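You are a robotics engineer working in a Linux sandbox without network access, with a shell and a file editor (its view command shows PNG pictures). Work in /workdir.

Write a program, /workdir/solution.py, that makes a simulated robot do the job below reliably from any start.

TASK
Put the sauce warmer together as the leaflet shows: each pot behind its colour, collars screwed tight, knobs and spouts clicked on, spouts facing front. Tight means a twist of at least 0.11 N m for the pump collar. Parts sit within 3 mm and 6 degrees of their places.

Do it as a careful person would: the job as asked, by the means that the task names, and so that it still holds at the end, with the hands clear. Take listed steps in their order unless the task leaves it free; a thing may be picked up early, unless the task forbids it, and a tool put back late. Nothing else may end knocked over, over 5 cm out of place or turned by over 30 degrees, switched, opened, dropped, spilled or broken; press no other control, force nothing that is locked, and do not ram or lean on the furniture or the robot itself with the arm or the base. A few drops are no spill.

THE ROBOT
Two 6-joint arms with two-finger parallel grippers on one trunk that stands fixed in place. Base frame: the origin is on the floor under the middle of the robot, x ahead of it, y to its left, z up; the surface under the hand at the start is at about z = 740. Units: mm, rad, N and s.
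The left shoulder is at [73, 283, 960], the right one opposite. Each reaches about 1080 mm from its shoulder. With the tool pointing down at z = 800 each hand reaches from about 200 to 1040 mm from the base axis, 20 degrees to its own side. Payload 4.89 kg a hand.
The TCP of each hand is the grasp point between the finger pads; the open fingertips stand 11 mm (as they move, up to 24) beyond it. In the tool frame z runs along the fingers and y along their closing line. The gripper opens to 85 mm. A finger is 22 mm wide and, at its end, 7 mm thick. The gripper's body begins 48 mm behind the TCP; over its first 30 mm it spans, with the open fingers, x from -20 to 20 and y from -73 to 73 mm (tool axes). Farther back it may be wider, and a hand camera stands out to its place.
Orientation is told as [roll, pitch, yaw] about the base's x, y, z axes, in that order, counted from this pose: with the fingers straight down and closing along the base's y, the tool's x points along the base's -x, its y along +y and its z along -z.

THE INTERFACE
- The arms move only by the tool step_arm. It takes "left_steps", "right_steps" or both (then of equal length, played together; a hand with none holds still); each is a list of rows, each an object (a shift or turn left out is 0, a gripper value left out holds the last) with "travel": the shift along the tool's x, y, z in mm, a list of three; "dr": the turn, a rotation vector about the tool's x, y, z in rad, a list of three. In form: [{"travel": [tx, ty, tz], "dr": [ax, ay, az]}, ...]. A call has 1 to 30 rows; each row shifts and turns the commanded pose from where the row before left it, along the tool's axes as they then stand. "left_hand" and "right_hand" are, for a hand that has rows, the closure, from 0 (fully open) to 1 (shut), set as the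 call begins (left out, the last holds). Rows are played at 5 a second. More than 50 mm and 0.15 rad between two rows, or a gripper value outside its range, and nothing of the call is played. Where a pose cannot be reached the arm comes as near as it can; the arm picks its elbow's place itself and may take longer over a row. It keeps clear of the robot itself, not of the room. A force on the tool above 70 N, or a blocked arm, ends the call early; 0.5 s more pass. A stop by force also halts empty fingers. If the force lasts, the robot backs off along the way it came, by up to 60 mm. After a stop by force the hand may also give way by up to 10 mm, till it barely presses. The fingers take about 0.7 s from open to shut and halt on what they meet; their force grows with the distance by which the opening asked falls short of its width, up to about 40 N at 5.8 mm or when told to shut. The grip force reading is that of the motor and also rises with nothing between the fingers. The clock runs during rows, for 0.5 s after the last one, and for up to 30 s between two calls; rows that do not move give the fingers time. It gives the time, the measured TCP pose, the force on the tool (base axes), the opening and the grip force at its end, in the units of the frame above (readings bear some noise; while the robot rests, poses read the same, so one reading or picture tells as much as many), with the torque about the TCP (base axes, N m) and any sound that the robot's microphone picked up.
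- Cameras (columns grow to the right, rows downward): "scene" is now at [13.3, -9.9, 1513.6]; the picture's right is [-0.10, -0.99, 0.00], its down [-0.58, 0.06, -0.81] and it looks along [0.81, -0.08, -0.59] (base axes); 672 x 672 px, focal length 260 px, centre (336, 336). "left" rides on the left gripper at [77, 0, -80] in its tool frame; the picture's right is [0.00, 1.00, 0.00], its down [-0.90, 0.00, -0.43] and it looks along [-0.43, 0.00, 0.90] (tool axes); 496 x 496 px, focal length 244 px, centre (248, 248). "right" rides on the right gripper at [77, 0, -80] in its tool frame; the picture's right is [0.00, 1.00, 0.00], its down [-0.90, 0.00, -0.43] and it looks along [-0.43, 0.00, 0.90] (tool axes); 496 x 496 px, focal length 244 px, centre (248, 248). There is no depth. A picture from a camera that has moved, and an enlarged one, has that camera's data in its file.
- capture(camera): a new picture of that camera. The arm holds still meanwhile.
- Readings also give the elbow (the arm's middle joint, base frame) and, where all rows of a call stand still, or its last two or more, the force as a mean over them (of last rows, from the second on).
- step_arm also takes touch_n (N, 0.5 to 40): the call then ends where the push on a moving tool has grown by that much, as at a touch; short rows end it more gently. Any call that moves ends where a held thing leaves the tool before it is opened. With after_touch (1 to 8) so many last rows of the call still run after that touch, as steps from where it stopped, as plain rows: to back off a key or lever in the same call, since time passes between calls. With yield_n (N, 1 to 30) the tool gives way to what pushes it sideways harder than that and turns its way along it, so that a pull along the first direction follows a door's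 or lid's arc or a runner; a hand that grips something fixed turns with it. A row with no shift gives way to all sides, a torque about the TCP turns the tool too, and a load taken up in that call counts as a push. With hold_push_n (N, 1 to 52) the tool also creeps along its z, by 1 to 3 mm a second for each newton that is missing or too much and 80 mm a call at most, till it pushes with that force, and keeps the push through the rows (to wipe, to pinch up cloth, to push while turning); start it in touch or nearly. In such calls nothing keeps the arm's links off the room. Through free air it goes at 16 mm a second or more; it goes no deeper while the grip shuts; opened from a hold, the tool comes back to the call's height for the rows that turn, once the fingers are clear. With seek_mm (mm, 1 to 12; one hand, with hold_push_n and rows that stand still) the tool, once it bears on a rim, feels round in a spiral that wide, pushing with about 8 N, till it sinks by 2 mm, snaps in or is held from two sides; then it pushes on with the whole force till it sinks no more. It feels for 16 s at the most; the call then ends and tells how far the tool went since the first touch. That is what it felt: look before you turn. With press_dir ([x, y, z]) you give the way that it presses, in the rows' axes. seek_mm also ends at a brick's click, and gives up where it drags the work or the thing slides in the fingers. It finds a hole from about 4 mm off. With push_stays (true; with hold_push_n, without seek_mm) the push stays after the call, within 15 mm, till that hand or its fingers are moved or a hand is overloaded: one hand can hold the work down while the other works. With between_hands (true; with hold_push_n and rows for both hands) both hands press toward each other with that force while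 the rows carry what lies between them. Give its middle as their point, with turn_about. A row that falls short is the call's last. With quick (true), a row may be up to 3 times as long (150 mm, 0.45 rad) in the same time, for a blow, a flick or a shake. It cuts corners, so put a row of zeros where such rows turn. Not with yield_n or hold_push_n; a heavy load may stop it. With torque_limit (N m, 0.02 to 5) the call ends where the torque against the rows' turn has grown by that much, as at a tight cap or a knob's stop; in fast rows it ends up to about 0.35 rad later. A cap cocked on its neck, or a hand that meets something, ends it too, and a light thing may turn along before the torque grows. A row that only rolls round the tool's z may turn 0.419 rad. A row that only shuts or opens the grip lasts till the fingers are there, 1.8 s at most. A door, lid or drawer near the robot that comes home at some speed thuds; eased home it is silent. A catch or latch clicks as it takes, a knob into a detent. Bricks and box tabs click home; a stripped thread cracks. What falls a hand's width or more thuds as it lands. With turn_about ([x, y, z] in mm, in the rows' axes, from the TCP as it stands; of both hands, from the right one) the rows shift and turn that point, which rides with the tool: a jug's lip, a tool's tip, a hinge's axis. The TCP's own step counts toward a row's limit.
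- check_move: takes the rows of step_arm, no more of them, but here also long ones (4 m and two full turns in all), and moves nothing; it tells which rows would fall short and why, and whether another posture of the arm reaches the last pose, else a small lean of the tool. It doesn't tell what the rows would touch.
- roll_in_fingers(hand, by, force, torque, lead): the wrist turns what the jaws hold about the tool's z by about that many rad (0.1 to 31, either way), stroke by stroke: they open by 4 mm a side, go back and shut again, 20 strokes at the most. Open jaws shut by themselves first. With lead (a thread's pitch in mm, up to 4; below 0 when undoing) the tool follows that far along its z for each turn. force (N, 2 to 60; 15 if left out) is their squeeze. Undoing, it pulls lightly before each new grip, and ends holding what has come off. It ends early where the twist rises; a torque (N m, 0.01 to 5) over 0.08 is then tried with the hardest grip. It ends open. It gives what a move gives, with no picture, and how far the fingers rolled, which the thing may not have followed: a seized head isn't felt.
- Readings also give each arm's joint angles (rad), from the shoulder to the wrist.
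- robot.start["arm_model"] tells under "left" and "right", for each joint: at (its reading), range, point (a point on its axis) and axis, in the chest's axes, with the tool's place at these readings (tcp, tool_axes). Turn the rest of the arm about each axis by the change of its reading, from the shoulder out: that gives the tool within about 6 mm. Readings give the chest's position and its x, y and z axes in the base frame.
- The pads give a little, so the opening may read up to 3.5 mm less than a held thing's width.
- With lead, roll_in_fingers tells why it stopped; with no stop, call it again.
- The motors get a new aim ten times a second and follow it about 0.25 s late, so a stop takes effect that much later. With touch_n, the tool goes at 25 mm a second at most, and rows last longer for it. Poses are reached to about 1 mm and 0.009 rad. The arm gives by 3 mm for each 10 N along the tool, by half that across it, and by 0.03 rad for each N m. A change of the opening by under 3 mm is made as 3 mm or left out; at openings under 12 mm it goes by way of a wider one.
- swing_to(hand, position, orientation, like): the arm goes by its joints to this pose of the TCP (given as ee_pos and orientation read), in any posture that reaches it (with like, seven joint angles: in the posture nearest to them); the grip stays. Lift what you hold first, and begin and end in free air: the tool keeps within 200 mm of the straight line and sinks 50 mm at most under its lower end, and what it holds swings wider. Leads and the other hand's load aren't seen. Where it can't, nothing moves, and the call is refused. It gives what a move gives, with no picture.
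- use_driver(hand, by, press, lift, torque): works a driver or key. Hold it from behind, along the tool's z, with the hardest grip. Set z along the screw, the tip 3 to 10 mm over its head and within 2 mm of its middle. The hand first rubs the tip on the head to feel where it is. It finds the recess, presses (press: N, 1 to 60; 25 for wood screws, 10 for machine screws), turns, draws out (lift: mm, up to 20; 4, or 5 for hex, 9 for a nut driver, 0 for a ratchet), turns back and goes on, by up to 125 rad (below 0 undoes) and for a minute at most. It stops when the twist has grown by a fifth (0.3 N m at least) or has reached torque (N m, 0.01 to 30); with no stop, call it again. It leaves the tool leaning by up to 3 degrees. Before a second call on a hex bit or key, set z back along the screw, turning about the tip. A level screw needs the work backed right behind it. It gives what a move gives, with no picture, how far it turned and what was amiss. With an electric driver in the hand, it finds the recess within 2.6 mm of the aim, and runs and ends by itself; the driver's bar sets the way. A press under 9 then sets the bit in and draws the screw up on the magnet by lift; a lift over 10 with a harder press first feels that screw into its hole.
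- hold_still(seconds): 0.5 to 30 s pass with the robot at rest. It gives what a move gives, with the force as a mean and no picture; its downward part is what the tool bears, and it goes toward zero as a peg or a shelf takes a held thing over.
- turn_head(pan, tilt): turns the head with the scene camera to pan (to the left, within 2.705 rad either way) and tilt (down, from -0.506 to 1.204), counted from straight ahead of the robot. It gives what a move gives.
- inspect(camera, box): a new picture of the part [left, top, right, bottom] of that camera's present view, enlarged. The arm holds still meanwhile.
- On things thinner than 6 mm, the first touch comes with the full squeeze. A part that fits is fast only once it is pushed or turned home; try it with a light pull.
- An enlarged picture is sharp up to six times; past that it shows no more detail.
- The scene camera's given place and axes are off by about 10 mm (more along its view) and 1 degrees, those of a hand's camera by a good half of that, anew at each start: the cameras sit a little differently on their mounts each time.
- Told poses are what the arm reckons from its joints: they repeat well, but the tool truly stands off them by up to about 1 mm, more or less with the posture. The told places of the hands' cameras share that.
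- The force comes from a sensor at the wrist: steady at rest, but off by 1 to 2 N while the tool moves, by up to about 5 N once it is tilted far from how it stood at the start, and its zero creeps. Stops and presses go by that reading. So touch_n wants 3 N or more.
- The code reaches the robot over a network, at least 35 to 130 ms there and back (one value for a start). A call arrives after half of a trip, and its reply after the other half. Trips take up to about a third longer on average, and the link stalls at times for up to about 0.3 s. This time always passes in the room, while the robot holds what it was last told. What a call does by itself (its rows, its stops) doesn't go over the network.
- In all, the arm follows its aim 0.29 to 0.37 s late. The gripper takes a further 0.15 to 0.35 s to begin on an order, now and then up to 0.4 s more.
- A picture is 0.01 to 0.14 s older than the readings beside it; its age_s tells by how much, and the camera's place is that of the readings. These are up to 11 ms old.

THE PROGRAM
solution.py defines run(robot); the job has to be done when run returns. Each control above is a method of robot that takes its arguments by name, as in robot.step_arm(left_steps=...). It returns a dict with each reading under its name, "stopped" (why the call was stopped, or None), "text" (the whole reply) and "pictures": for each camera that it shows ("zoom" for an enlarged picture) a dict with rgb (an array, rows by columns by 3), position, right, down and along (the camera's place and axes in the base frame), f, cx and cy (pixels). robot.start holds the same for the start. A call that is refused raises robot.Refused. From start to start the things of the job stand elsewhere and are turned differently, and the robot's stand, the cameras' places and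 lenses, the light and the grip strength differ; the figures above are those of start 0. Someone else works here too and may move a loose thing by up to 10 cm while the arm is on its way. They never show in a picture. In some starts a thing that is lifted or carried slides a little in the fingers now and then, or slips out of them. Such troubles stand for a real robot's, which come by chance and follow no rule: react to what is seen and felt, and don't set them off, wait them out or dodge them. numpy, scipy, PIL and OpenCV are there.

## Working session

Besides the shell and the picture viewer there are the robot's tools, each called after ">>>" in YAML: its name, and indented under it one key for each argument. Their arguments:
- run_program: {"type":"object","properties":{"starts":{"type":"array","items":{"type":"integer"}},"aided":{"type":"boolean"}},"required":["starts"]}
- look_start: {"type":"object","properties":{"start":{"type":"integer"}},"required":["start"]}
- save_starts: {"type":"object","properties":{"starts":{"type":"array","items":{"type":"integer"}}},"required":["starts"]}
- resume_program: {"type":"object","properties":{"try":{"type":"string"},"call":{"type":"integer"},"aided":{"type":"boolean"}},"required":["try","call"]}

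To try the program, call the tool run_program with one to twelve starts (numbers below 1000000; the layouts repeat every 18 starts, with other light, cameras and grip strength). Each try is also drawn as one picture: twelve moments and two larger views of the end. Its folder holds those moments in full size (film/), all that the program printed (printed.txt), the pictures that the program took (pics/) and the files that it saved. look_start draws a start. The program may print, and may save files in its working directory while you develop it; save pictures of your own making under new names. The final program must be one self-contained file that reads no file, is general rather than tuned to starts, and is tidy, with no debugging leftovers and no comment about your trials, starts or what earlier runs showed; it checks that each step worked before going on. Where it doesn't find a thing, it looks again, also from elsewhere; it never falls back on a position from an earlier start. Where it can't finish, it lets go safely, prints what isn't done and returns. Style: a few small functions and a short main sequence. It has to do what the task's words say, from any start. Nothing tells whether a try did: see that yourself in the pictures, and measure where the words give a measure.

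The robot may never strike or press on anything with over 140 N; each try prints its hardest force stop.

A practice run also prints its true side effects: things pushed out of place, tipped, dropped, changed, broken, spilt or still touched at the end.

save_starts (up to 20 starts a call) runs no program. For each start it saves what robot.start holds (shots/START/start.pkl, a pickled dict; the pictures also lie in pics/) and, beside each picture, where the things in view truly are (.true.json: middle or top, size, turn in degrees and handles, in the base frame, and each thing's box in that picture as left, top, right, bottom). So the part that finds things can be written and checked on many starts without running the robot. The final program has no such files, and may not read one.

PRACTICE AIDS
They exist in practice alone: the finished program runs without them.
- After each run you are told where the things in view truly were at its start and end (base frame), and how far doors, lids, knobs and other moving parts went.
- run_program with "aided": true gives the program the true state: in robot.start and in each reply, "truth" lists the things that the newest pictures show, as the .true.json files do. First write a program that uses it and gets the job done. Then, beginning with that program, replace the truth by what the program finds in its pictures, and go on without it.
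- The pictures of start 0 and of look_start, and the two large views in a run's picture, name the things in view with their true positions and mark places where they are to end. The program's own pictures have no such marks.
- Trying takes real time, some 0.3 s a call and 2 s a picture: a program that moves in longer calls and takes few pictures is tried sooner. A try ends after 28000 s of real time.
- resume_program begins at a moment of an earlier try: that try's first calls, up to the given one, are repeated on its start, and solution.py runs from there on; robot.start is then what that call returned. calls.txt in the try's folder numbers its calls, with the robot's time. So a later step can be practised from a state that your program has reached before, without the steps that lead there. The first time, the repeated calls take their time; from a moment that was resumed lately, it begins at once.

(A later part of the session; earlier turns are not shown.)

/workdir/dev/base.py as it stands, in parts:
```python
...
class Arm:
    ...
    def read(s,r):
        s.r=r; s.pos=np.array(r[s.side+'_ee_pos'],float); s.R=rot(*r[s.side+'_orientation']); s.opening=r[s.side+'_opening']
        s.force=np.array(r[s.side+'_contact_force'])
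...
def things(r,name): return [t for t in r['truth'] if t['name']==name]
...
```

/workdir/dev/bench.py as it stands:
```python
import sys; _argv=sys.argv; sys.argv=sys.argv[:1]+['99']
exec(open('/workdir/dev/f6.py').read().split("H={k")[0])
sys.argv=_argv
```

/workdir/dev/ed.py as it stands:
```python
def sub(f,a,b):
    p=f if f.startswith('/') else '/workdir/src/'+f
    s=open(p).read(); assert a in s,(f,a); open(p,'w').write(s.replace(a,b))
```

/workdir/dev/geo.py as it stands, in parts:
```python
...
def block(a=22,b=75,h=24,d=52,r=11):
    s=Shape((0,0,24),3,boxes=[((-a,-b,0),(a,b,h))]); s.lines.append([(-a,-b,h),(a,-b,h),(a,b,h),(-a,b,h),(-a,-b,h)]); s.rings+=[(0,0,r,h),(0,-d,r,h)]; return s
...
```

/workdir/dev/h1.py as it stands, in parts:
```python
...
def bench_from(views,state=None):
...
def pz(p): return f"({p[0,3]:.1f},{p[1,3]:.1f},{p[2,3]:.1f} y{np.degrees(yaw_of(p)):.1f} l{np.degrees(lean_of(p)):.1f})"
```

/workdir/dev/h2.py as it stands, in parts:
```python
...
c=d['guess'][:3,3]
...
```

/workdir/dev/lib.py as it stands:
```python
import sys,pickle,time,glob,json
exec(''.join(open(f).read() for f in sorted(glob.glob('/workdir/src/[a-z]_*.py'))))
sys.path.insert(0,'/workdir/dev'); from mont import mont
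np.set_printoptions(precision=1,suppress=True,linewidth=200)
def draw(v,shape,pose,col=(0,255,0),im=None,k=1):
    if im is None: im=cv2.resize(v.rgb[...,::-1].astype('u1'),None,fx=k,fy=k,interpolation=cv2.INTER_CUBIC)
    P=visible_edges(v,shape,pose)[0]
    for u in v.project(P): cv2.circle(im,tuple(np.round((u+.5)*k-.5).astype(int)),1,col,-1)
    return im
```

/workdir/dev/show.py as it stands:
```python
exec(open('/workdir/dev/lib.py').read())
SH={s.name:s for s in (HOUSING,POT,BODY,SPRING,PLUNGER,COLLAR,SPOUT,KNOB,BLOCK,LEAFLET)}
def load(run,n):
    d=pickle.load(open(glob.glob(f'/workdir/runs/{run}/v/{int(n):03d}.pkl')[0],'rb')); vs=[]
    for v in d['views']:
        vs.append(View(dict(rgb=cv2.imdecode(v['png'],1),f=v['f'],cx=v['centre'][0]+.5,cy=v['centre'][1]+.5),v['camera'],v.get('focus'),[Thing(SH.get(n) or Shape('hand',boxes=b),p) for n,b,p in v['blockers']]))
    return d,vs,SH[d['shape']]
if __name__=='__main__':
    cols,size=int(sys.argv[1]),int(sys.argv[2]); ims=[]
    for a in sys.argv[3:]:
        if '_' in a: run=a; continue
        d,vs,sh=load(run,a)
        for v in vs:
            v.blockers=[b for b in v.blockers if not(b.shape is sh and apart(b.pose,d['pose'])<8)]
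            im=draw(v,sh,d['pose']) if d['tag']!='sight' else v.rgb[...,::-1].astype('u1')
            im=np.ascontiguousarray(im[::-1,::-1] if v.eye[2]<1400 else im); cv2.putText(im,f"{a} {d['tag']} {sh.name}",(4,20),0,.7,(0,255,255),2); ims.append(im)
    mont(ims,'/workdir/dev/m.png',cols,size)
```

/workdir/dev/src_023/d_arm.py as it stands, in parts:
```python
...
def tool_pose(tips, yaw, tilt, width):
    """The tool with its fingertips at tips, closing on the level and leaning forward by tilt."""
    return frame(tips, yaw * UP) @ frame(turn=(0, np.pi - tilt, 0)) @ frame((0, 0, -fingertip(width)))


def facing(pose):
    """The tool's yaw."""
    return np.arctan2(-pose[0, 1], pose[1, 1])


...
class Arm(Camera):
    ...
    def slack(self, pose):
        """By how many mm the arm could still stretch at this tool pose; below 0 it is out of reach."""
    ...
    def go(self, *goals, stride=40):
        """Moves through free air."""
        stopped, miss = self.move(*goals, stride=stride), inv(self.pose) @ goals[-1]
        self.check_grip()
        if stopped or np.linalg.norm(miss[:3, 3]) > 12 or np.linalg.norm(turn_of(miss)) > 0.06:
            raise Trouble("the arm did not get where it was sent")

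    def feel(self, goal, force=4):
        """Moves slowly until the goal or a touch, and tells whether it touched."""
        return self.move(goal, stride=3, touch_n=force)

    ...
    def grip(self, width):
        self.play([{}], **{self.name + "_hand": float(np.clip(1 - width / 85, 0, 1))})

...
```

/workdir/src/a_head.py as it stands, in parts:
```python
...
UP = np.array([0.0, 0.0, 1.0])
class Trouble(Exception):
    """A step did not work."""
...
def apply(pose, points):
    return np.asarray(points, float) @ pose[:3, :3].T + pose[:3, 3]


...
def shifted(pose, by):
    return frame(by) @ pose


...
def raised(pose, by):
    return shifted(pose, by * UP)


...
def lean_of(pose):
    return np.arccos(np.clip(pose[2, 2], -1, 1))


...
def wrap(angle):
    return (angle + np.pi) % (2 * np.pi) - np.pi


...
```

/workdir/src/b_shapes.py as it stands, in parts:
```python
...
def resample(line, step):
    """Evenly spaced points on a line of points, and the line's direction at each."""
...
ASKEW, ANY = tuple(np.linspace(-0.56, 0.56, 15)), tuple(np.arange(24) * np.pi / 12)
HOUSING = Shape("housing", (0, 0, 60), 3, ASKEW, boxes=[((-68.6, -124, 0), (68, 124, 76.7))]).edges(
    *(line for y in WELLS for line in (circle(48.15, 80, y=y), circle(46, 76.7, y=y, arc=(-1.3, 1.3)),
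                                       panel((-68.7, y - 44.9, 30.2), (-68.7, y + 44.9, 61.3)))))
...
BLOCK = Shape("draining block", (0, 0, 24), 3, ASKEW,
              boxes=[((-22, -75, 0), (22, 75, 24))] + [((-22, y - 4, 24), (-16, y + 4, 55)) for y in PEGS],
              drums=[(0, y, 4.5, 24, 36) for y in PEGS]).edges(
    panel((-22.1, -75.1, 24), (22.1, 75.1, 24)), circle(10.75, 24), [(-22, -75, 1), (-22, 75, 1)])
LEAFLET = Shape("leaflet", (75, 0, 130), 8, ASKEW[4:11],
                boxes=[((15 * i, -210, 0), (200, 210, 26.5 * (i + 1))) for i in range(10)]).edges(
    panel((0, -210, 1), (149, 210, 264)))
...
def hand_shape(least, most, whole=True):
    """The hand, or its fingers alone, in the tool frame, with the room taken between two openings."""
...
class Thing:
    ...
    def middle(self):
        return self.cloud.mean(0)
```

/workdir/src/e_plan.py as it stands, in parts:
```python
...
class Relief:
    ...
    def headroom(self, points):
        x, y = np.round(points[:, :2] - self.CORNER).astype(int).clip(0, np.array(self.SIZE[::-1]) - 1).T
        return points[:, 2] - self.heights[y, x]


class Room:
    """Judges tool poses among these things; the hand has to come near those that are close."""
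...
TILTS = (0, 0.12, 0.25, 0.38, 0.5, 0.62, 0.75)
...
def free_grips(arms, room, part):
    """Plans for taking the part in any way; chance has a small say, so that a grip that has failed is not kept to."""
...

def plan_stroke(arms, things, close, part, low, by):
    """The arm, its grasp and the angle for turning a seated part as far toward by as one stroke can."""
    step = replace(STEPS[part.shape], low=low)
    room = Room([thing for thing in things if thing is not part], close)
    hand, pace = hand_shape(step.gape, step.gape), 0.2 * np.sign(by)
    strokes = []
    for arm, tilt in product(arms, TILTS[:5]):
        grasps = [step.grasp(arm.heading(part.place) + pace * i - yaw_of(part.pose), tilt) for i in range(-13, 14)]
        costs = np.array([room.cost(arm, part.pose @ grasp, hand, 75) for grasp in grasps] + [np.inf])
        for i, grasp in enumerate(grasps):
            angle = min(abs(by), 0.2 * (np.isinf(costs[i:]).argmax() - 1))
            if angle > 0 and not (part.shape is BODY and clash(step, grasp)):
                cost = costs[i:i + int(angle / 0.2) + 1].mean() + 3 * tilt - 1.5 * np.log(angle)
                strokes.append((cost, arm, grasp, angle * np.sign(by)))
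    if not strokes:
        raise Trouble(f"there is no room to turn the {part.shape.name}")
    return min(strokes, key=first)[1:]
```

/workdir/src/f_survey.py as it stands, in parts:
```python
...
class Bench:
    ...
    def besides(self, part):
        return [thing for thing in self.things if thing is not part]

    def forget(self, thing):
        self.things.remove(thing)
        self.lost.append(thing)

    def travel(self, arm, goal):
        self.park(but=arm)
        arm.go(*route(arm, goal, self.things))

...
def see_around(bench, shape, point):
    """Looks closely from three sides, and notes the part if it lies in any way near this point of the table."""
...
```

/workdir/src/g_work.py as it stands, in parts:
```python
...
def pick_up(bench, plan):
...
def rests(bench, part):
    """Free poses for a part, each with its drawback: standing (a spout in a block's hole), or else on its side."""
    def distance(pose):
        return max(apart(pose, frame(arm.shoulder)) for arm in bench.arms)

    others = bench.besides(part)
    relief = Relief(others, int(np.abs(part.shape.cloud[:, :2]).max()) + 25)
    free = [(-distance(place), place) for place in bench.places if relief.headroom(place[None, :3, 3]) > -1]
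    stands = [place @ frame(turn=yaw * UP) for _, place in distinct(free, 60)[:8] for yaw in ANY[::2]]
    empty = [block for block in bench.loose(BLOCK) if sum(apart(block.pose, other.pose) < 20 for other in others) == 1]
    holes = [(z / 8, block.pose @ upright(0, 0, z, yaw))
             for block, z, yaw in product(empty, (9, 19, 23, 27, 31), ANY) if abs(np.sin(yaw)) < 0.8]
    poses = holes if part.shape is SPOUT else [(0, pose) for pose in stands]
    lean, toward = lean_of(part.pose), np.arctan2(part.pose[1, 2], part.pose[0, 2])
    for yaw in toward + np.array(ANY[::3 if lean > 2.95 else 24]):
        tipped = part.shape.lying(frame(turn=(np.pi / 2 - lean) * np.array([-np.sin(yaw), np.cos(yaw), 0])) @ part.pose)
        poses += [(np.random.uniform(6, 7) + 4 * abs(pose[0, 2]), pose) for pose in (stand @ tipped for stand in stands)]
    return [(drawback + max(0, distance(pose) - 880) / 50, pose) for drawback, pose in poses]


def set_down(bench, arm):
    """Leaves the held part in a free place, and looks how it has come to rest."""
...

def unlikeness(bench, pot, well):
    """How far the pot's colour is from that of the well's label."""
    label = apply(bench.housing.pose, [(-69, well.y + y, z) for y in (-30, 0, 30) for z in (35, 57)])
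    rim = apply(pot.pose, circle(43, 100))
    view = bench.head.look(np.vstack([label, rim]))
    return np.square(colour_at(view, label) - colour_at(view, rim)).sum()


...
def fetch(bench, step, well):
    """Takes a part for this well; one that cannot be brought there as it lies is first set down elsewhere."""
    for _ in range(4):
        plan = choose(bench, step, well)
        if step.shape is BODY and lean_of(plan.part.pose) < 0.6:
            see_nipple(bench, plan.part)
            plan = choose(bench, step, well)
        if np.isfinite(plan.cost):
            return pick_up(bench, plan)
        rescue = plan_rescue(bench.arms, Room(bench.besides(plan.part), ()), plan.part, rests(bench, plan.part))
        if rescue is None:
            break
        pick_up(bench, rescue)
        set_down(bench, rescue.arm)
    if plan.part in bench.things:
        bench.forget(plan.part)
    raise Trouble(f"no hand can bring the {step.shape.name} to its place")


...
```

```bash
cd /workdir && for s in 37 41; do echo "=== $s"; cat runs/024_start$s/printed.txt | cut -c1-200 | tail -22; grep -n -E "DROP|TROUBLE|see_around|> pick_up|> set_down|install" runs/024_start$s/log.txt | grep -A40 -m1 "install spout" | cut -c1-200 ; done; cat dev/h1.py; cat dev/g8.py | head -40
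```

```text
=== 37
Trouble with the left pot: the fingers do not hold the pot.
Trouble with the right pot: the fingers do not hold the pot.
Trouble with the left pump body: the pump body is not where it was.
Trouble with the left spring: the fingers do not hold the spring.
Trouble with the right spring: the spring is not where it was.
Trouble with the left plunger: the fingers do not hold the plunger.
Trouble with the right plunger: the fingers do not hold the plunger.
Trouble with the left spout: the fingers do not hold the spout.
Trouble with the right spout: no hand can bring the spout to its place.
Trouble with the right spout: no hand can bring the spout to its place.
Trouble with the right spout: the fingers do not hold the spout.
Trouble with the left knob: the fingers do not hold the knob.
823:[639|1193] > install spout left
824:[639|1193] > pick_up left cost 0.7 tilt 0.25 world 0.25 w9 at [-0.  0. 28.] yaw 0.11 spin 0.0 (742.3,-150.7,764.1 y6.3 l0.2)
834:[648|1208]   DROP spout (741.3,-151.3,793.5 y6.1 l0.2)
837:[650|1212] !!! TROUBLE the fingers do not hold the spout
871:[674|1236]   see_around spout 288 at [ 611. -104.] (592.1,-120.4,753.0 y-110.9 l104.7) sure 0.58 noted 29s  | T d(-1.4,0.0,-0.2) y71 l105
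873:[674|1236] > install spout left
874:[674|1236] > pick_up left cost 0.4 tilt 0.00 world -0.00 w9 at [-0.  0. 25.] yaw 0.11 spin 0.0 (751.4,482.4,764.1 y6.3 l0.3)
899:[696|1287] > install spout right
900:[696|1287] > pick_up right cost 2.0 tilt 1.83 world -0.00 w18 at [-0.  3. 20.] yaw -0.35 spin None (592.1,-120.4,753.0 y-110.9 l104.7)
911:[706|1315] > set_down 
921:[718|1340]   see_around spout 299 at [665. 160.] (673.4,149.1,752.8 y10.4 l104.3) sure 0.59 noted 51s  | T d(0.8,-1.2,-0.2) y-168 l105
922:[718|1340] > pick_up left cost 2.7 tilt 0.77 world -1.05 w18 at [ 0. -1. 10.] yaw 1.76 spin None (673.4,149.1,752.8 y10.4 l104.3)
933:[728|1388] > set_down 
945:[742|1416]   see_around spout 304 at [741. -96.] (731.3,-98.7,760.2 y-147.1 l48.0) sure 0.48 noted 66s  | T d(-0.5,0.5,-1.7) y-157 l48
946:[742|1416] > pick_up right cost 1.8 tilt 0.84 world -0.00 w9 at [-12.   1.  35.] yaw 0.55 spin None (731.3,-98.7,760.2 y-147.1 l48.0)
957:[752|1468] > set_down 
972:[769|1503]   see_around spout 310 at [740. -98.] (735.2,-110.0,761.6 y-140.5 l52.0) sure 0.51 noted 60s  | T d(-0.1,-0.6,-1.1) y-128 l52
973:[769|1503] > pick_up right cost 2.7 tilt 0.83 world -0.15 w9 at [-52.  -1.  35.] yaw 0.45 spin None (735.2,-110.0,761.6 y-140.5 l52.0)
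983:[778|1549] > set_down 
995:[792|1573]   see_around spout 315 at [ 742. -103.] (734.4,-106.1,746.0 y-153.1 l13.4) sure 0.54 noted 75s  | T d(-0.4,0.1,-2.0) y-153 l13
996:[792|1573] !!! TROUBLE no hand can bring the spout to its place
1024:[802|1611] > install spout right
1025:[802|1611] > pick_up right cost 0.4 tilt 0.25 world 0.02 w9 at [ 0. -0. 28.] yaw 0.47 spin None (734.8,-106.4,746.0 y-153.0 l13.3)
1035:[811|1637] > set_down 
1046:[824|1658]   see_around spout 326 at [ 741. -103.] (734.5,-106.6,745.9 y-159.8 l13.8) sure 0.55 noted 56s  | T d(-0.0,-0.2,-1.2) y-160 l14
1047:[824|1658] > pick_up right cost 0.3 tilt 0.38 world 0.14 w9 at [ 0. -0. 29.] yaw 0.35 spin None (734.5,-106.6,745.9 y-159.8 l13.8)
1057:[833|1702] > set_down 
1068:[846|1723]   see_around spout 331 at [ 741. -104.] (734.1,-106.3,745.8 y-159.7 l14.1) sure 0.65 noted 49s  | T d(-0.2,-0.1,-1.5) y-160 l14
1069:[846|1723] > pick_up right cost 0.5 tilt 0.12 world -0.13 w9 at [ 0. -0. 26.] yaw 0.35 spin None (734.1,-106.3,745.8 y-159.7 l14.1)
1079:[855|1767] > set_down 
1090:[868|1788]   see_around spout 336 at [ 742. -104.] (734.0,-106.8,745.9 y-158.9 l13.9) sure 0.59 noted 41s  | T d(-0.7,0.1,-1.3) y-159 l14
1091:[868|1788] > pick_up right cost 0.5 tilt 0.12 world -0.12 w9 at [ 0. -0. 26.] yaw 0.37 spin None (734.0,-106.8,745.9 y-158.9 l13.9)
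1101:[877|1832] > set_down 
1112:[890|1853]   see_around spout 341 at [ 741. -104.] (733.1,-106.0,746.1 y-159.0 l13.9) sure 0.66 noted 42s  | T d(-0.4,0.5,-1.1) y-159 l14
1113:[890|1853] !!! TROUBLE no hand can bring the spout to its place
1141:[900|1889] > install spout right
1142:[900|1889] > pick_up right cost 0.3 tilt 0.38 world 0.14 w9 at [ 0. -0. 29.] yaw 0.36 spin None (733.5,-106.1,746.1 y-159.1 l14.0)
1152:[909|1914] > set_down 
1163:[922|1934]   see_around spout 352 at [ 741. -104.] (733.5,-107.4,746.4 y-159.9 l14.6) sure 0.57 noted 37s  | T d(-0.8,0.1,-1.2) y-160 l14
1164:[922|1934] > pick_up right cost 0.4 tilt 0.25 world -0.00 w9 at [ 0. -0. 28.] yaw 0.35 spin None (733.5,-107.4,746.4 y-159.9 l14.6)
1174:[931|1978] > set_down 
=== 41
Trouble with the left pump body: the fingers do not hold the pump body.
Trouble with the right pump body: the fingers do not hold the pump body.
Trouble with the left collar: the fingers do not hold the collar.
Trouble with the left spout: the fingers do not hold the spout.
Trouble with the right spout: the fingers do not hold the spout.
Trouble with the right spout: a spout is nowhere to be seen.
Trouble with the right spout: no hand can bring the spout to its place.
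591:[461|839] > install spout left
592:[461|839] > pick_up left cost 0.4 tilt 0.00 world -0.00 w9 at [-0.  0. 25.] yaw 0.03 spin 0.0 (772.4,439.6,764.0 y2.0 l0.1)
602:[470|854]   DROP spout (770.8,439.9,794.3 y2.1 l0.6)
605:[472|857] !!! TROUBLE the fingers do not hold the spout
638:[496|877]   see_around spout 181 at [764. 439.] (773.2,439.9,769.2 y9.4 l24.6) sure 0.63 noted 45s  | T d(0.9,-0.2,-2.0) y11 l25
640:[496|877] > install spout left
641:[496|877] > pick_up left cost 0.8 tilt 0.00 world 0.40 w9 at [-0.  0. 25.] yaw 0.19 spin 0.0 (773.2,439.9,769.2 y9.4 l24.6)
666:[518|939] > install spout right
667:[518|939] > pick_up right cost 0.5 tilt 0.00 world -0.00 w9 at [-0.  0. 25.] yaw -0.05 spin 0.0 (722.1,-252.5,764.0 y-3.1 l0.1)
678:[528|959]   DROP spout (722.6,-252.3,794.2 y-3.2 l0.1)
681:[530|962] !!! TROUBLE the fingers do not hold the spout
713:[553|982]   see_around spout 204 at [ 673. -328.] (697.1,-361.5,753.6 y-17.2 l104.8) sure 0.52 noted 26s  | T d(-0.9,-1.1,0.4) y164 l105
715:[553|982] > install spout right
716:[553|982] > pick_up right cost 2.8 tilt 0.93 world -0.90 w18 at [-0.  0. 10.] yaw 1.28 spin None (697.1,-361.5,753.6 y-17.2 l104.8)
726:[562|1020] > set_down 
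741:[579|1061]   see_around spout 210 at [ 721. -205.] (687.4,-241.7,796.2 y-77.0 l165.5) sure 0.15 NO 47s  | T d(32.4,-27.8,30.2) y-121 l105
742:[579|1061] !!! TROUBLE a spout is nowhere to be seen
774:[602|1111]   see_around spout 224 at [ 652. -183.] (655.9,-155.9,753.3 y60.1 l103.8) sure 0.52 noted 32s  | T d(-1.7,0.5,0.4) y-121 l105
776:[602|1111] > install spout right
777:[602|1111] > pick_up left cost 2.2 tilt 1.96 world 0.15 w18 at [-0. -2. 15.] yaw -0.53 spin None (655.9,-155.9,753.3 y60.1 l103.8)
788:[612|1156] > set_down 
798:[624|1182]   see_around spout 228 at [665.  46.] (658.4,33.9,753.2 y178.7 l104.9) sure 0.58 noted 31s  | T d(-0.7,-0.9,0.2) y-3 l105
799:[624|1182] > pick_up right cost 2.1 tilt 1.53 world -0.30 w18 at [-0. -5.  1.] yaw 1.55 spin None (658.4,33.9,753.2 y178.7 l104.9)
810:[634|1223] > set_down 
823:[649|1254]   see_around spout 233 at [665.  46.] (658.3,33.6,753.1 y177.5 l105.0) sure 0.52 noted 25s  | T d(-0.4,-0.7,0.0) y-4 l105
824:[649|1254] > pick_up left cost 2.1 tilt 1.83 world -0.00 w18 at [-0. -3. 20.] yaw 1.53 spin None (658.3,33.6,753.1 y177.5 l105.0)
835:[659|1295] > set_down 
846:[672|1319]   see_around spout 237 at [665.  46.] (671.7,57.9,753.0 y-2.8 l104.2) sure 0.55 noted 25s  | T d(0.2,1.6,-0.1) y176 l105
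847:[672|1319] > pick_up right cost 3.9 tilt 0.99 world -0.90 w9 at [-57.   3.  20.] yaw -1.23 spin None (671.7,57.9,753.0 y-2.8 l104.2)
858:[682|1361] > set_down 
874:[700|1409]   see_around spout 243 at [ 730. -200.] (722.9,-202.2,746.2 y-134.8 l15.6) sure 0.62 noted 114s  | T d(-0.8,-0.3,-1.9) y-135 l16
875:[700|1409] !!! TROUBLE no hand can bring the spout to its place
902:[710|1446] > install spout right
903:[710|1446] > pick_up right cost 1.0 tilt 0.00 world 0.27 w9 at [-0.  0. 25.] yaw -2.35 spin 0.0 (723.1,-202.5,746.2 y-134.7 l15.6)
927:[731|1484] > install knob left
928:[731|1484] > pick_up left cost 0.4 tilt 0.00 world -0.00 w34 at [ 0. -0.  5.] yaw -0.50 spin 0.0 (626.6,212.8,739.7 y1.2 l0.3)
956:[754|1524] > install knob right
957:[754|1524] > pick_up left cost 0.4 tilt 0.12 world 0.11 w34 at [ 0. -0.  7.] yaw -0.53 spin 0.0 (692.3,-79.6,739.7 y-0.5 l0.4)
import sys; sys.argv=sys.argv[:1]+sys.argv[1:]
src=open('/workdir/dev/show.py').read().split("if __name__")[0]; exec(src)
class R:
    def __init__(s,n=0): s.start=pickle.load(open(f'/workdir/shots/{n}/start.pkl','rb'))
def bench_from(views,state=None):
    b=Bench.__new__(Bench); b.arms=[Arm(R(),'left'),Arm(R(),'right')]; b.lost=[]
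    b.things=[t for t in views[0].blockers if t.shape.name!='hand']
    for v in views[1:]: v.blockers=b.things+[t for t in v.blockers if t.shape.name=='hand']
    b.housing=[t for t in b.things if t.shape is HOUSING][0]
    b.wells=[Well('l',60,{i:t for i,t in enumerate(b.things) if apart(t.pose,b.housing.pose)<70})]
    if state:
        s=pickle.load(open(state,'rb')); b.places=s['places']
        for a,m in zip(b.arms,s['mounts']): a.mount=m
    return b
def pz(p): return f"({p[0,3]:.1f},{p[1,3]:.1f},{p[2,3]:.1f} y{np.degrees(yaw_of(p)):.1f} l{np.degrees(lean_of(p)):.1f})"
exec(open("/workdir/dev/bench.py").read())
P={k:h for p in (0,1) for k,h in pickle.load(open(f'/tmp/poses{p}.pkl','rb')).items()}
def scene(d):
    b=mkbench(int(d['name'].split('s')[1].split('/')[0])); sh=d['shape']; order=list(STEPS); H=[t for t in d['things'] if t.shape is HOUSING][0]
    b.housing=H; b.wells=[Well(n,y,{HOUSING:H}) for n,y in zip('lr',WELLS)]
    b.things=[t for t in d['things'] if t.shape not in order or order.index(t.shape)>=order.index(sh) and apart(t.pose,H.pose)>70]
    for s in order[:order.index(sh)]:
        for w in b.wells:
            st=STEPS[s]; w.parts[s]=Thing(s,raised(entry(w,st),-st.depth-st.sinks)); b.things.append(w.parts[s])
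    part=Thing(sh,P[d['name']]); b.things.append(part); return b,part
if __name__=='__main__':
  for i,d in enumerate([d for d in falls() if d['name'] in P and d['shape'].name in sys.argv[2] and lean_of(P[d['name']])>.45]):
    if i%2!=int(sys.argv[1]): continue
    b,part=scene(d); sh=part.shape; out=[]
    for k in range(4):
        if lean_of(part.pose)<0.45: break
        t0=time.time(); room=Room(b.besides(part),()); R=rests(b,part)
        try: p=plan_rescue(b.arms,room,part,R)
        except Trouble as t: out.append(str(t)+str(part.middle.round())); break
        c,rest=plan_rest(p,room,R); w=part.pose@p.grasp; u=rest@p.grasp
        out.append(f"| l{np.degrees(lean_of(part.pose)):.0f} {p.arm.name[0]} w{p.step.width:.0f} {apply(p.grasp,(0,0,24)).round().astype(int)} c{p.cost:.1f} t{np.arcsin(-w[2,0]):.1f} f{facing(w):.1f} > z{rest[2,3]-TABLE:.0f} c{c:.1f} t{np.arcsin(-u[2,0]):.1f} f{facing(u):.1f}"); part.pose=rest
        if sh is SPOUT and lean_of(rest)>1 and abs(rest[2,1])>.7:
            ax=unit(np.cross(UP,rest[:3,2])); part.pose=shifted(sh.lying(frame(turn=ax*.26)@rest),np.r_[part.middle[:2],TABLE])
    print(f"{d['name']:9s} {sh.name[-6:]:6s}",*out,flush=True)
```

```bash
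cd /workdir && cat dev/show.py && python3 dev/show.py 3 420 024_start36 307 && cp dev/m.png dev/m1.png && python3 dev/show.py 3 420 024_start39 153 && python3 -c "
from PIL import Image
a=Image.open('/workdir/dev/m1.png');b=Image.open('/workdir/dev/m.png');c=Image.new('RGB',(a.width,a.height+b.height));c.paste(a,(0,0));c.paste(b,(0,a.height));c.save('/workdir/dev/m.png')"; grep -n -E "DROP|TROUBLE|see_around|> pick_up|> set_down|install" runs/024_start37/log.txt | tail -24 | cut -c1-170
```

```text
exec(open('/workdir/dev/lib.py').read())
SH={s.name:s for s in (HOUSING,POT,BODY,SPRING,PLUNGER,COLLAR,SPOUT,KNOB,BLOCK,LEAFLET)}
def load(run,n):
    d=pickle.load(open(glob.glob(f'/workdir/runs/{run}/v/{int(n):03d}.pkl')[0],'rb')); vs=[]
    for v in d['views']:
        vs.append(View(dict(rgb=cv2.imdecode(v['png'],1),f=v['f'],cx=v['centre'][0]+.5,cy=v['centre'][1]+.5),v['camera'],v.get('focus'),[Thing(SH.get(n) or Shape('hand',boxes=b),p) for n,b,p in v['blockers']]))
    return d,vs,SH[d['shape']]
if __name__=='__main__':
    cols,size=int(sys.argv[1]),int(sys.argv[2]); ims=[]
    for a in sys.argv[3:]:
        if '_' in a: run=a; continue
        d,vs,sh=load(run,a)
        for v in vs:
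            v.blockers=[b for b in v.blockers if not(b.shape is sh and apart(b.pose,d['pose'])<8)]
            im=draw(v,sh,d['pose']) if d['tag']!='sight' else v.rgb[...,::-1].astype('u1')
            im=np.ascontiguousarray(im[::-1,::-1] if v.eye[2]<1400 else im); cv2.putText(im,f"{a} {d['tag']} {sh.name}",(4,20),0,.7,(0,255,255),2); ims.append(im)
    mont(ims,'/workdir/dev/m.png',cols,size)
1196:[953|2044] > set_down 
1207:[966|2065]   see_around spout 362 at [ 741. -104.] (733.2,-106.5,745.9 y-159.2 l13.6) sure 0.58 noted 39s  | T d(-0.6,0.5,-1.1) y-159 l14
1208:[966|2065] > pick_up left cost 1.7 tilt 0.00 world 0.23 w9 at [-0.  0. 25.] yaw -2.77 spin 0.0 (733.2,-106.5,745.9 y-159.2 l13.6)
1219:[976|2114]   DROP spout (734.5,-106.4,776.0 y-159.6 l13.6)
1222:[978|2117] !!! TROUBLE the fingers do not hold the spout
1255:[1001|2142]   see_around spout 378 at [ 761. -122.] (733.9,-105.9,772.0 y-175.1 l88.0) sure 0.50 noted 57s  | T d(-0.7,1.7,-0.4) y129 l88
1257:[1001|2142] > install spout right
1258:[1001|2142] > pick_up right cost 3.0 tilt 0.64 world 0.90 w18 at [ 1. -2. 10.] yaw 2.20 spin None (733.9,-105.9,772.0 y-175.1 l88.0)
1268:[1010|2186] > set_down 
1280:[1024|2214]   see_around spout 383 at [ 730. -107.] (738.2,-105.4,746.4 y14.0 l15.8) sure 0.64 noted 54s  | T d(1.1,0.0,-1.7) y14 l16
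1281:[1024|2214] > pick_up left cost 0.7 tilt 0.00 world 0.27 w9 at [-0.  0. 25.] yaw 0.24 spin 0.0 (738.2,-105.4,746.4 y14.0 l15.8)
1307:[1047|2302] > install knob left
1308:[1047|2302] > pick_up left cost 0.4 tilt 0.00 world -0.01 w34 at [0. 0. 5.] yaw 0.06 spin 0.0 (649.3,366.0,739.6 y3.6 l0.3)
1319:[1057|2320]   DROP knob (699.6,338.0,892.1 y-0.2 l0.3)
1322:[1059|2323] !!! TROUBLE the fingers do not hold the knob
1352:[1081|2344]   see_around knob 397 at [701. 340.] (739.2,363.6,785.2 y-176.0 l126.6) sure 0.05 NO 17s  | T d(51.3,-191.5,22.7) y-159 l67
1356:[1087|2360]   see_around knob 398 at [666. 546.] (690.5,551.8,748.7 y-178.0 l67.3) sure 0.47 noted 22s  | T d(1.0,0.6,-1.5) y-159 l67
1358:[1087|2360] > install knob left
1359:[1087|2360] > pick_up left cost 0.4 tilt 0.00 world -0.00 w34 at [ 0. -0.  5.] yaw -0.53 spin 0.52 (641.3,-5.9,739.5 y-0.5 l0.3)
1411:[1126|2435] > install knob right
1412:[1126|2435] > pick_up left cost 1.3 tilt 1.17 world -0.00 w34 at [ 9. -2. 20.] yaw -0.15 spin None (690.5,551.8,748.7 y-178.0 l67.3)
1422:[1135|2454] > set_down 
1432:[1147|2479]   see_around knob 418 at [663. 128.] (662.7,126.5,738.8 y0.5 l0.0) sure 0.64 noted 18s  | T d(0.7,-0.5,-1.6) y137 l0
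1433:[1147|2479] > pick_up left cost 0.5 tilt 0.12 world 0.12 w34 at [ 0. -0.  7.] yaw -0.52 spin 0.26 (662.7,126.5,738.8 y0.5 l0.0)
```

View /workdir/dev/m.png

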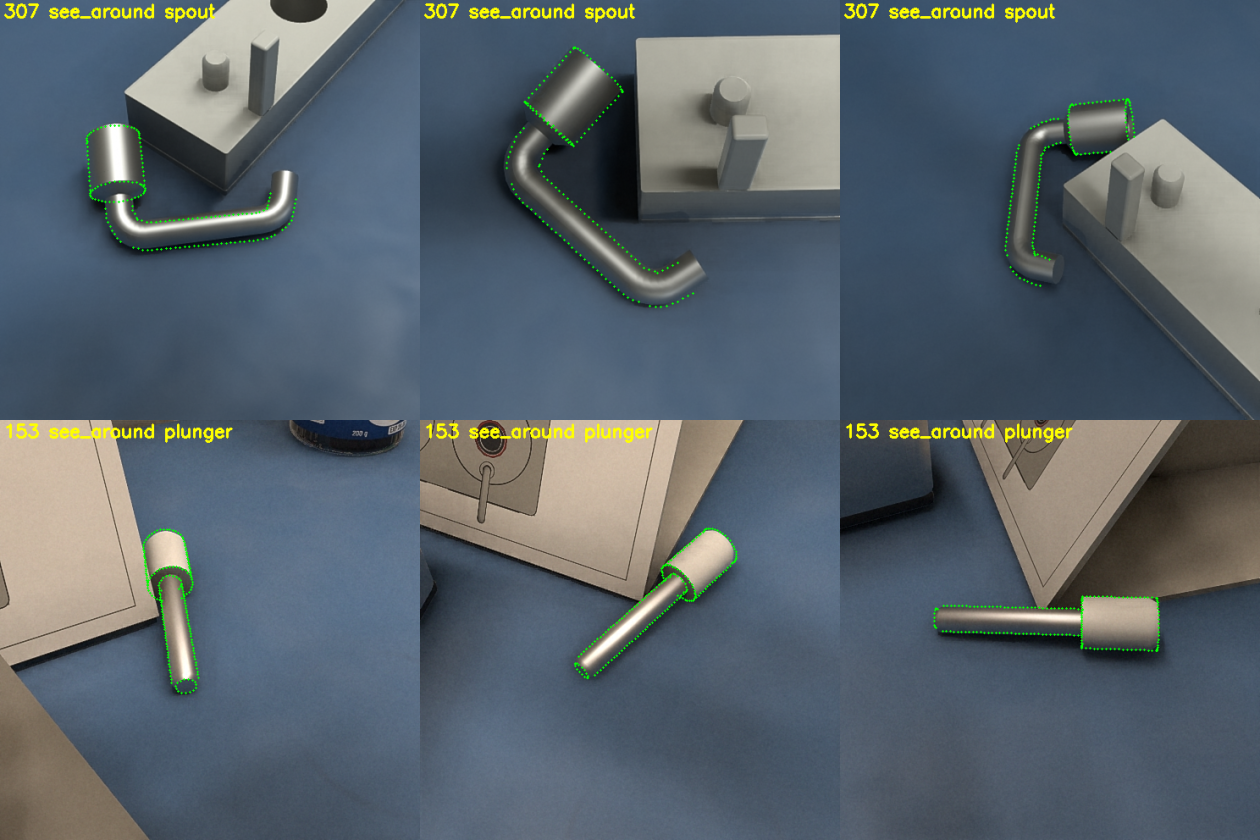

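```bash
cd /workdir && ls dev/*.py dev/*.sh && cat dev/build.sh; ls runs/024_start36 | head -30; ls runs/024_start39
```

```text
dev/base.py
dev/bench.py
dev/build.sh
dev/cal0.py
dev/data.py
dev/debug.py
dev/e1.py
dev/e2.py
dev/e3.py
dev/e4.py
dev/e5.py
dev/e6.py
dev/e7.py
dev/e8.py
dev/e9.py
dev/ed.py
dev/f1.py
dev/f2.py
dev/f3.py
dev/f4.py
dev/f5.py
dev/f6.py
dev/f7.py
dev/f8.py
dev/falls.py
dev/g1.py
dev/g2.py
dev/g3.py
dev/g4.py
dev/g5.py
dev/g6.py
dev/g7.py
dev/g8.py
dev/geo.py
dev/h1.py
dev/h2.py
dev/h3.py
dev/h4.py
dev/h5.py
dev/h6.py
dev/h7.py
dev/kin0.py
dev/last.sh
dev/lg.sh
dev/lib.py
dev/mont.py
dev/rect.py
dev/show.py
dev/t1.py
dev/t10.py
dev/t2.py
dev/t3.py
dev/t4.py
dev/t5.py
dev/t6.py
dev/t7.py
dev/t8.py
dev/t9.py
dev/x_data.py
dev/x_data2.py
dev/x_drop.py
dev/x_offset.py
#!/bin/bash
cd /workdir; if [ "$1" = final ]; then cat src/[a-z]_*.py > solution.py; else cat src/[a-z]_*.py dev/debug.py $1 > solution.py; fi; python3 -c "import ast;ast.parse(open('solution.py').read())" && wc -l solution.py
calls.txt
film
film.png
log.txt
pics
printed.txt
solution.py
state_107.pkl
state_160.pkl
state_239.pkl
state_296.pkl
state_32.pkl
state_397.pkl
state_415.pkl
state_435.pkl
state_534.pkl
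state_646.pkl
state_740.pkl
v
calls.txt
film
film.png
log.txt
pics
printed.txt
solution.py
state_106.pkl
state_151.pkl
state_175.pkl
state_201.pkl
state_218.pkl
state_235.pkl
state_297.pkl
state_32.pkl
v
```

```bash
cd /workdir && cp -r src dev/src_024 && cat dev/ed.py && cat > /tmp/e1.py <<'EOF'
exec(open('/workdir/dev/ed.py').read())
sub('e_plan.py', '''def plan_stroke(arms''', '''def plan_nudge(arms, things, part):
    """The arm, and the poses between which its shut fingers push a hemmed-in part toward free room."""
    room, rest, hand = Room(things, ()), Room(set(things) - {part}, ()), hand_shape(0, 1)
    pushes = []
    for yaw, (line, radius) in product(ANY, part.shape.tubes):
        way = np.array([np.cos(yaw), np.sin(yaw), 0])
        swept = np.vstack([part.cloud + far * way for far in (10, 20, 30)])
        flaw = 8 * np.mean(rest.tight.headroom(swept) < -5) + np.mean(rest.wide.headroom(part.cloud + 30 * way) < -5)
        points, tangents = resample(line, 8)
        for point, along in zip(apply(part.pose, points), tangents @ part.pose[:3, :3].T):
            pushes.append((flaw + abs(along @ way) + np.random.uniform(0, 0.3), point - (radius + 15) * way - 2 * UP, 45 * way))
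    for _, tips, way in sorted(pushes, key=first):
        poses = [(arm, tool_pose(tips + 11 * np.sin(tilt) * UP, yaw, tilt, 0)) for arm, yaw, tilt in product(arms, ANY, TILTS[::2])]
        cost, arm, pose = min(((room.cost(arm, pose, hand, 100) + rest.cost(arm, shifted(pose, way), hand, 100), arm, pose)
                               for arm, pose in poses), key=first)
        if np.isfinite(cost):
            return arm, pose, shifted(pose, way)
    raise Trouble(f"no hand can get at the {part.shape.name}")


def plan_stroke(arms''')
sub('g_work.py', '''def unlikeness(''', '''def nudge(bench, part):
    """Pushes a part that no hand can take a little way, and looks how it then lies."""
    try:
        arm, start, end = plan_nudge(bench.arms, bench.things, part)
        arm.grip(0)
        bench.travel(arm, raised(start, 50))
    finally:
        bench.forget(part)
    if not arm.feel(start):
        arm.feel(end)
    arm.go(raised(arm.pose, 50), stride=15)
    see_around(bench, part.shape, part.middle + (end - start)[:3, 3] / 2)


def unlikeness(''')
sub('g_work.py', '''        if rescue is None:
            break
        pick_up(bench, rescue)
        set_down(bench, rescue.arm)
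    if plan.part in bench.things:
        bench.forget(plan.part)
''', '''        if rescue:
            pick_up(bench, rescue)
            set_down(bench, rescue.arm)
        else:
            nudge(bench, plan.part)
''')
sub('g_work.py', '''    holes = [(z / 8, block.pose''', '''    holes = [(z / 8 + abs(wrap(yaw)) / 4, block.pose''')
EOF
python3 /tmp/e1.py && cat > dev/i1.py <<'EOF'
exec(open('/workdir/dev/h1.py').read())
import time
for run,n,st in (('024_start36',307,740),('024_start39',153,297)):
    d,vs,sh=load(run,n); b=bench_from(vs,f'/workdir/runs/{run}/state_{st}.pkl'); part=Thing(sh,d['pose']); b.things.append(part)
    for k in range(3):
        t0=time.time(); arm,s,e=plan_nudge(b.arms,b.things,part)
        print(run,arm.name,apply(s,(0,0,24)).round(),(e-s)[:3,3].round(),'facing',round(facing(s),2),'tilt',round(np.pi-lean_of(s),2),'part',pz(part.pose),part.middle.round(),f'{time.time()-t0:.1f}s')
    print([ (t.shape.name,pz(t.pose)) for t in b.things if t.shape in (BLOCK,LEAFLET,HOUSING)])
EOF
cat dev/lib.py | head -8; dev/build.sh final; OMP_NUM_THREADS=1 python3 dev/i1.py
```

```text
def sub(f,a,b):
    p=f if f.startswith('/') else '/workdir/src/'+f
    s=open(p).read(); assert a in s,(f,a); open(p,'w').write(s.replace(a,b))
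import sys,pickle,time,glob,json
exec(''.join(open(f).read() for f in sorted(glob.glob('/workdir/src/[a-z]_*.py'))))
sys.path.insert(0,'/workdir/dev'); from mont import mont
np.set_printoptions(precision=1,suppress=True,linewidth=200)
def draw(v,shape,pose,col=(0,255,0),im=None,k=1):
    if im is None: im=cv2.resize(v.rgb[...,::-1].astype('u1'),None,fx=k,fy=k,interpolation=cv2.INTER_CUBIC)
    P=visible_edges(v,shape,pose)[0]
    for u in v.project(P): cv2.circle(im,tuple(np.round((u+.5)*k-.5).astype(int)),1,col,-1)
1567 solution.py
024_start36 left [768. 369. 759.] [-39.  22.   0.] facing -2.36 tilt 0.75 part (750.2,377.3,754.3 y38.0 l104.5) [736. 385. 750.] 8.0s
024_start36 left [770. 375. 756.] [-43.  12.   0.] facing -2.36 tilt 0.5 part (750.2,377.3,754.3 y38.0 l104.5) [736. 385. 750.] 5.8s
024_start36 left [713. 392. 753.] [43. 12.  0.] facing -0.52 tilt 0.75 part (750.2,377.3,754.3 y38.0 l104.5) [736. 385. 750.] 5.0s
[('housing', '(812.0,67.3,739.8 y-3.6 l0.3)'), ('leaflet', '(977.4,35.2,740.0 y-1.5 l0.0)'), ('draining block', '(729.0,293.2,740.1 y-2.9 l0.0)'), ('draining block', '(730.8,-178.9,740.3 y-10.0 l0.1)')]
024_start39 right [948. -36. 752.] [12. 43.  0.] facing 0.79 tilt 0.75 part (1018.1,-41.5,751.4 y169.0 l94.4) [981. -28. 748.] 0.1s
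024_start39 right [1007.  -64.  757.] [12. 43.  0.] facing 0.52 tilt 0.75 part (1018.1,-41.5,751.4 y169.0 l94.4) [981. -28. 748.] 0.2s
024_start39 right [965. -43. 753.] [12. 43.  0.] facing 0.79 tilt 0.75 part (1018.1,-41.5,751.4 y169.0 l94.4) [981. -28. 748.] 0.2s
[('housing', '(860.9,172.7,740.1 y11.2 l0.1)'), ('leaflet', '(1120.8,186.9,740.0 y1.1 l0.0)'), ('draining block', '(794.7,466.8,740.0 y2.0 l0.1)'), ('draining block', '(754.4,-60.1,739.7 y-7.1 l0.1)')]
```

```bash
cd /workdir && cat > dev/i2.py <<'EOF'
exec(open('/workdir/dev/h1.py').read())
import time
for run,n,st in (('024_start36',307,740),('024_start39',153,297)):
    d,vs,sh=load(run,n); b=bench_from(vs,f'/workdir/runs/{run}/state_{st}.pkl'); part=Thing(sh,d['pose']); b.things.append(part)
    room=Room(b.besides(part),()); G=list(free_grips(b.arms,room,part)); print(run,len(G),[(t.shape.name,pz(t.pose)) for t in b.things])
    G=list(free_grips(b.arms,Room([],()),part)); print(' empty room',len(G))
    for p in sorted(G,key=lambda p:p.cost)[:5]:
        w=part.pose@p.grasp; print('  ',p.arm.name,round(p.cost,1),w[:3,3].round(),'tilt',np.arcsin(-w[2,0]).round(2),'facing',facing(w).round(2),p.arm.slack(w).round(),p.arm.slack(raised(w,135)).round())
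EOF
OMP_NUM_THREADS=1 python3 dev/i2.py; python3 - <<'EOF'
import json,glob
for n in range(18):
    f=glob.glob(f'/workdir/shots/{n}/pics/*scene*.true.json')[0]; T=json.load(open(f)); T=T if isinstance(T,list) else T.get('things',T)
    print(n,[(t['name'][:12],t['centre'],t['yaw'],t.get('size')) for t in T if 'leaf' in t['name'] or 'housing' in t['name'] or 'stand' in t['name']])
EOF
```

```text
024_start36 0 [('housing', '(812.0,67.3,739.8 y-3.6 l0.3)'), ('leaflet', '(977.4,35.2,740.0 y-1.5 l0.0)'), ('draining block', '(729.0,293.2,740.1 y-2.9 l0.0)'), ('draining block', '(730.8,-178.9,740.3 y-10.0 l0.1)'), ('knob', '(694.3,-44.8,739.5 y-1.1 l0.3)'), ('knob', '(627.8,161.0,739.5 y0.0 l0.3)'), ('plunger', '(815.0,127.9,832.1 y-18.6 l0.2)'), ('spout', '(721.9,-230.0,764.1 y-10.2 l0.3)'), ('spring', '(805.7,9.7,761.8 y11.4 l0.1)'), ('pot', '(814.6,127.5,752.2 y11.3 l0.1)'), ('pot', '(806.8,7.8,752.3 y-33.1 l0.2)'), ('pump body', '(814.2,125.3,757.9 y-4.0 l0.3)'), ('pump body', '(807.0,8.0,757.6 y-1.9 l0.1)'), ('spring', '(815.1,127.2,762.2 y11.4 l0.1)'), ('plunger', '(805.0,9.8,831.8 y-33.5 l0.1)'), ('collar', '(813.3,125.5,868.7 y11.0 l0.1)'), ('collar', '(805.5,8.2,868.6 y12.0 l0.0)'), ('spout', '(750.2,377.3,754.3 y38.0 l104.5)')]
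 empty room 842
   left 1.7 [740. 388. 767.] tilt -0.0 facing -0.83 236.0 209.0
   left 1.8 [743. 385. 769.] tilt -0.0 facing -0.83 233.0 206.0
   left 1.8 [745. 384. 773.] tilt -0.0 facing -0.83 231.0 203.0
   left 1.8 [744. 384. 767.] tilt -0.0 facing -0.83 232.0 205.0
   left 1.9 [751. 377. 770.] tilt -0.0 facing -0.83 225.0 198.0
024_start39 0 [('housing', '(860.9,172.7,740.1 y11.2 l0.1)'), ('leaflet', '(1120.8,186.9,740.0 y1.1 l0.0)'), ('pump body', '(873.5,114.4,757.8 y12.6 l0.1)'), ('pump body', '(849.7,231.3,757.4 y11.8 l0.1)'), ('draining block', '(794.7,466.8,740.0 y2.0 l0.1)'), ('draining block', '(754.4,-60.1,739.7 y-7.1 l0.1)'), ('collar', '(653.4,202.5,740.1 y0.1 l0.0)'), ('collar', '(631.6,79.1,740.1 y-0.2 l0.1)'), ('knob', '(654.4,6.3,739.8 y0.3 l0.2)'), ('knob', '(635.8,263.6,739.8 y1.4 l0.2)'), ('spout', '(747.6,-111.7,764.0 y-7.0 l0.0)'), ('spout', '(792.8,518.6,764.0 y1.8 l0.1)'), ('spring', '(873.4,114.7,761.8 y-18.8 l0.1)'), ('spring', '(849.4,231.9,761.9 y56.2 l0.1)'), ('pot', '(848.2,231.0,751.9 y26.8 l0.1)'), ('pot', '(873.1,114.7,751.9 y40.7 l0.0)'), ('plunger', '(849.8,230.8,831.5 y-18.8 l0.1)'), ('plunger', '(1018.1,-41.5,751.4 y169.0 l94.4)')]
 empty room 227
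   left 2.4 [967. -22. 766.] tilt 0.75 facing -0.36 40.0 43.0
   left 2.4 [962. -20. 766.] tilt 0.75 facing -0.36 45.0 48.0
   left 2.7 [965. -21. 767.] tilt 0.6 facing -0.36 26.0 23.0
   left 2.7 [970. -23. 767.] tilt 0.6 facing -0.36 21.0 18.0
   left 2.8 [967. -22. 769.] tilt 0.75 facing -0.36 40.0 43.0
0 [('sauce warmer', [811.0, 67.0, 780.0], -93.0, [250.0, 136.0, 80.0])]
1 [('sauce warmer', [867.0, 182.0, 780.0], -103.0, [250.0, 136.0, 80.0])]
2 [('sauce warmer', [808.0, 70.0, 780.0], -89.0, [250.0, 136.0, 80.0])]
3 [('sauce warmer', [861.0, 172.0, 780.0], -79.0, [250.0, 136.0, 80.0])]
4 [('sauce warmer', [804.0, 62.0, 780.0], -87.0, [250.0, 136.0, 80.0])]
5 [('sauce warmer', [822.0, 74.0, 780.0], -84.0, [250.0, 136.0, 80.0])]
6 [('sauce warmer', [864.0, -17.0, 780.0], -85.0, [250.0, 136.0, 80.0])]
7 [('sauce warmer', [819.0, 52.0, 780.0], -92.0, [250.0, 136.0, 80.0])]
8 [('sauce warmer', [814.0, 127.0, 780.0], -87.0, [250.0, 136.0, 80.0])]
9 [('sauce warmer', [876.0, 48.0, 780.0], -76.0, [250.0, 136.0, 80.0])]
10 [('sauce warmer', [875.0, 20.0, 780.0], -92.0, [250.0, 136.0, 80.0])]
11 [('sauce warmer', [836.0, 102.0, 780.0], -79.0, [250.0, 136.0, 80.0])]
12 [('sauce warmer', [873.0, 32.0, 780.0], -77.0, [250.0, 136.0, 80.0])]
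13 [('sauce warmer', [853.0, -24.0, 780.0], -73.0, [250.0, 136.0, 80.0])]
14 [('sauce warmer', [847.0, -24.0, 780.0], -90.0, [250.0, 136.0, 80.0])]
15 [('sauce warmer', [894.0, 176.0, 780.0], -103.0, [250.0, 136.0, 80.0])]
16 [('sauce warmer', [872.0, 90.0, 780.0], -90.0, [250.0, 136.0, 80.0])]
17 [('sauce warmer', [857.0, 148.0, 780.0], -94.0, [250.0, 136.0, 80.0])]
```

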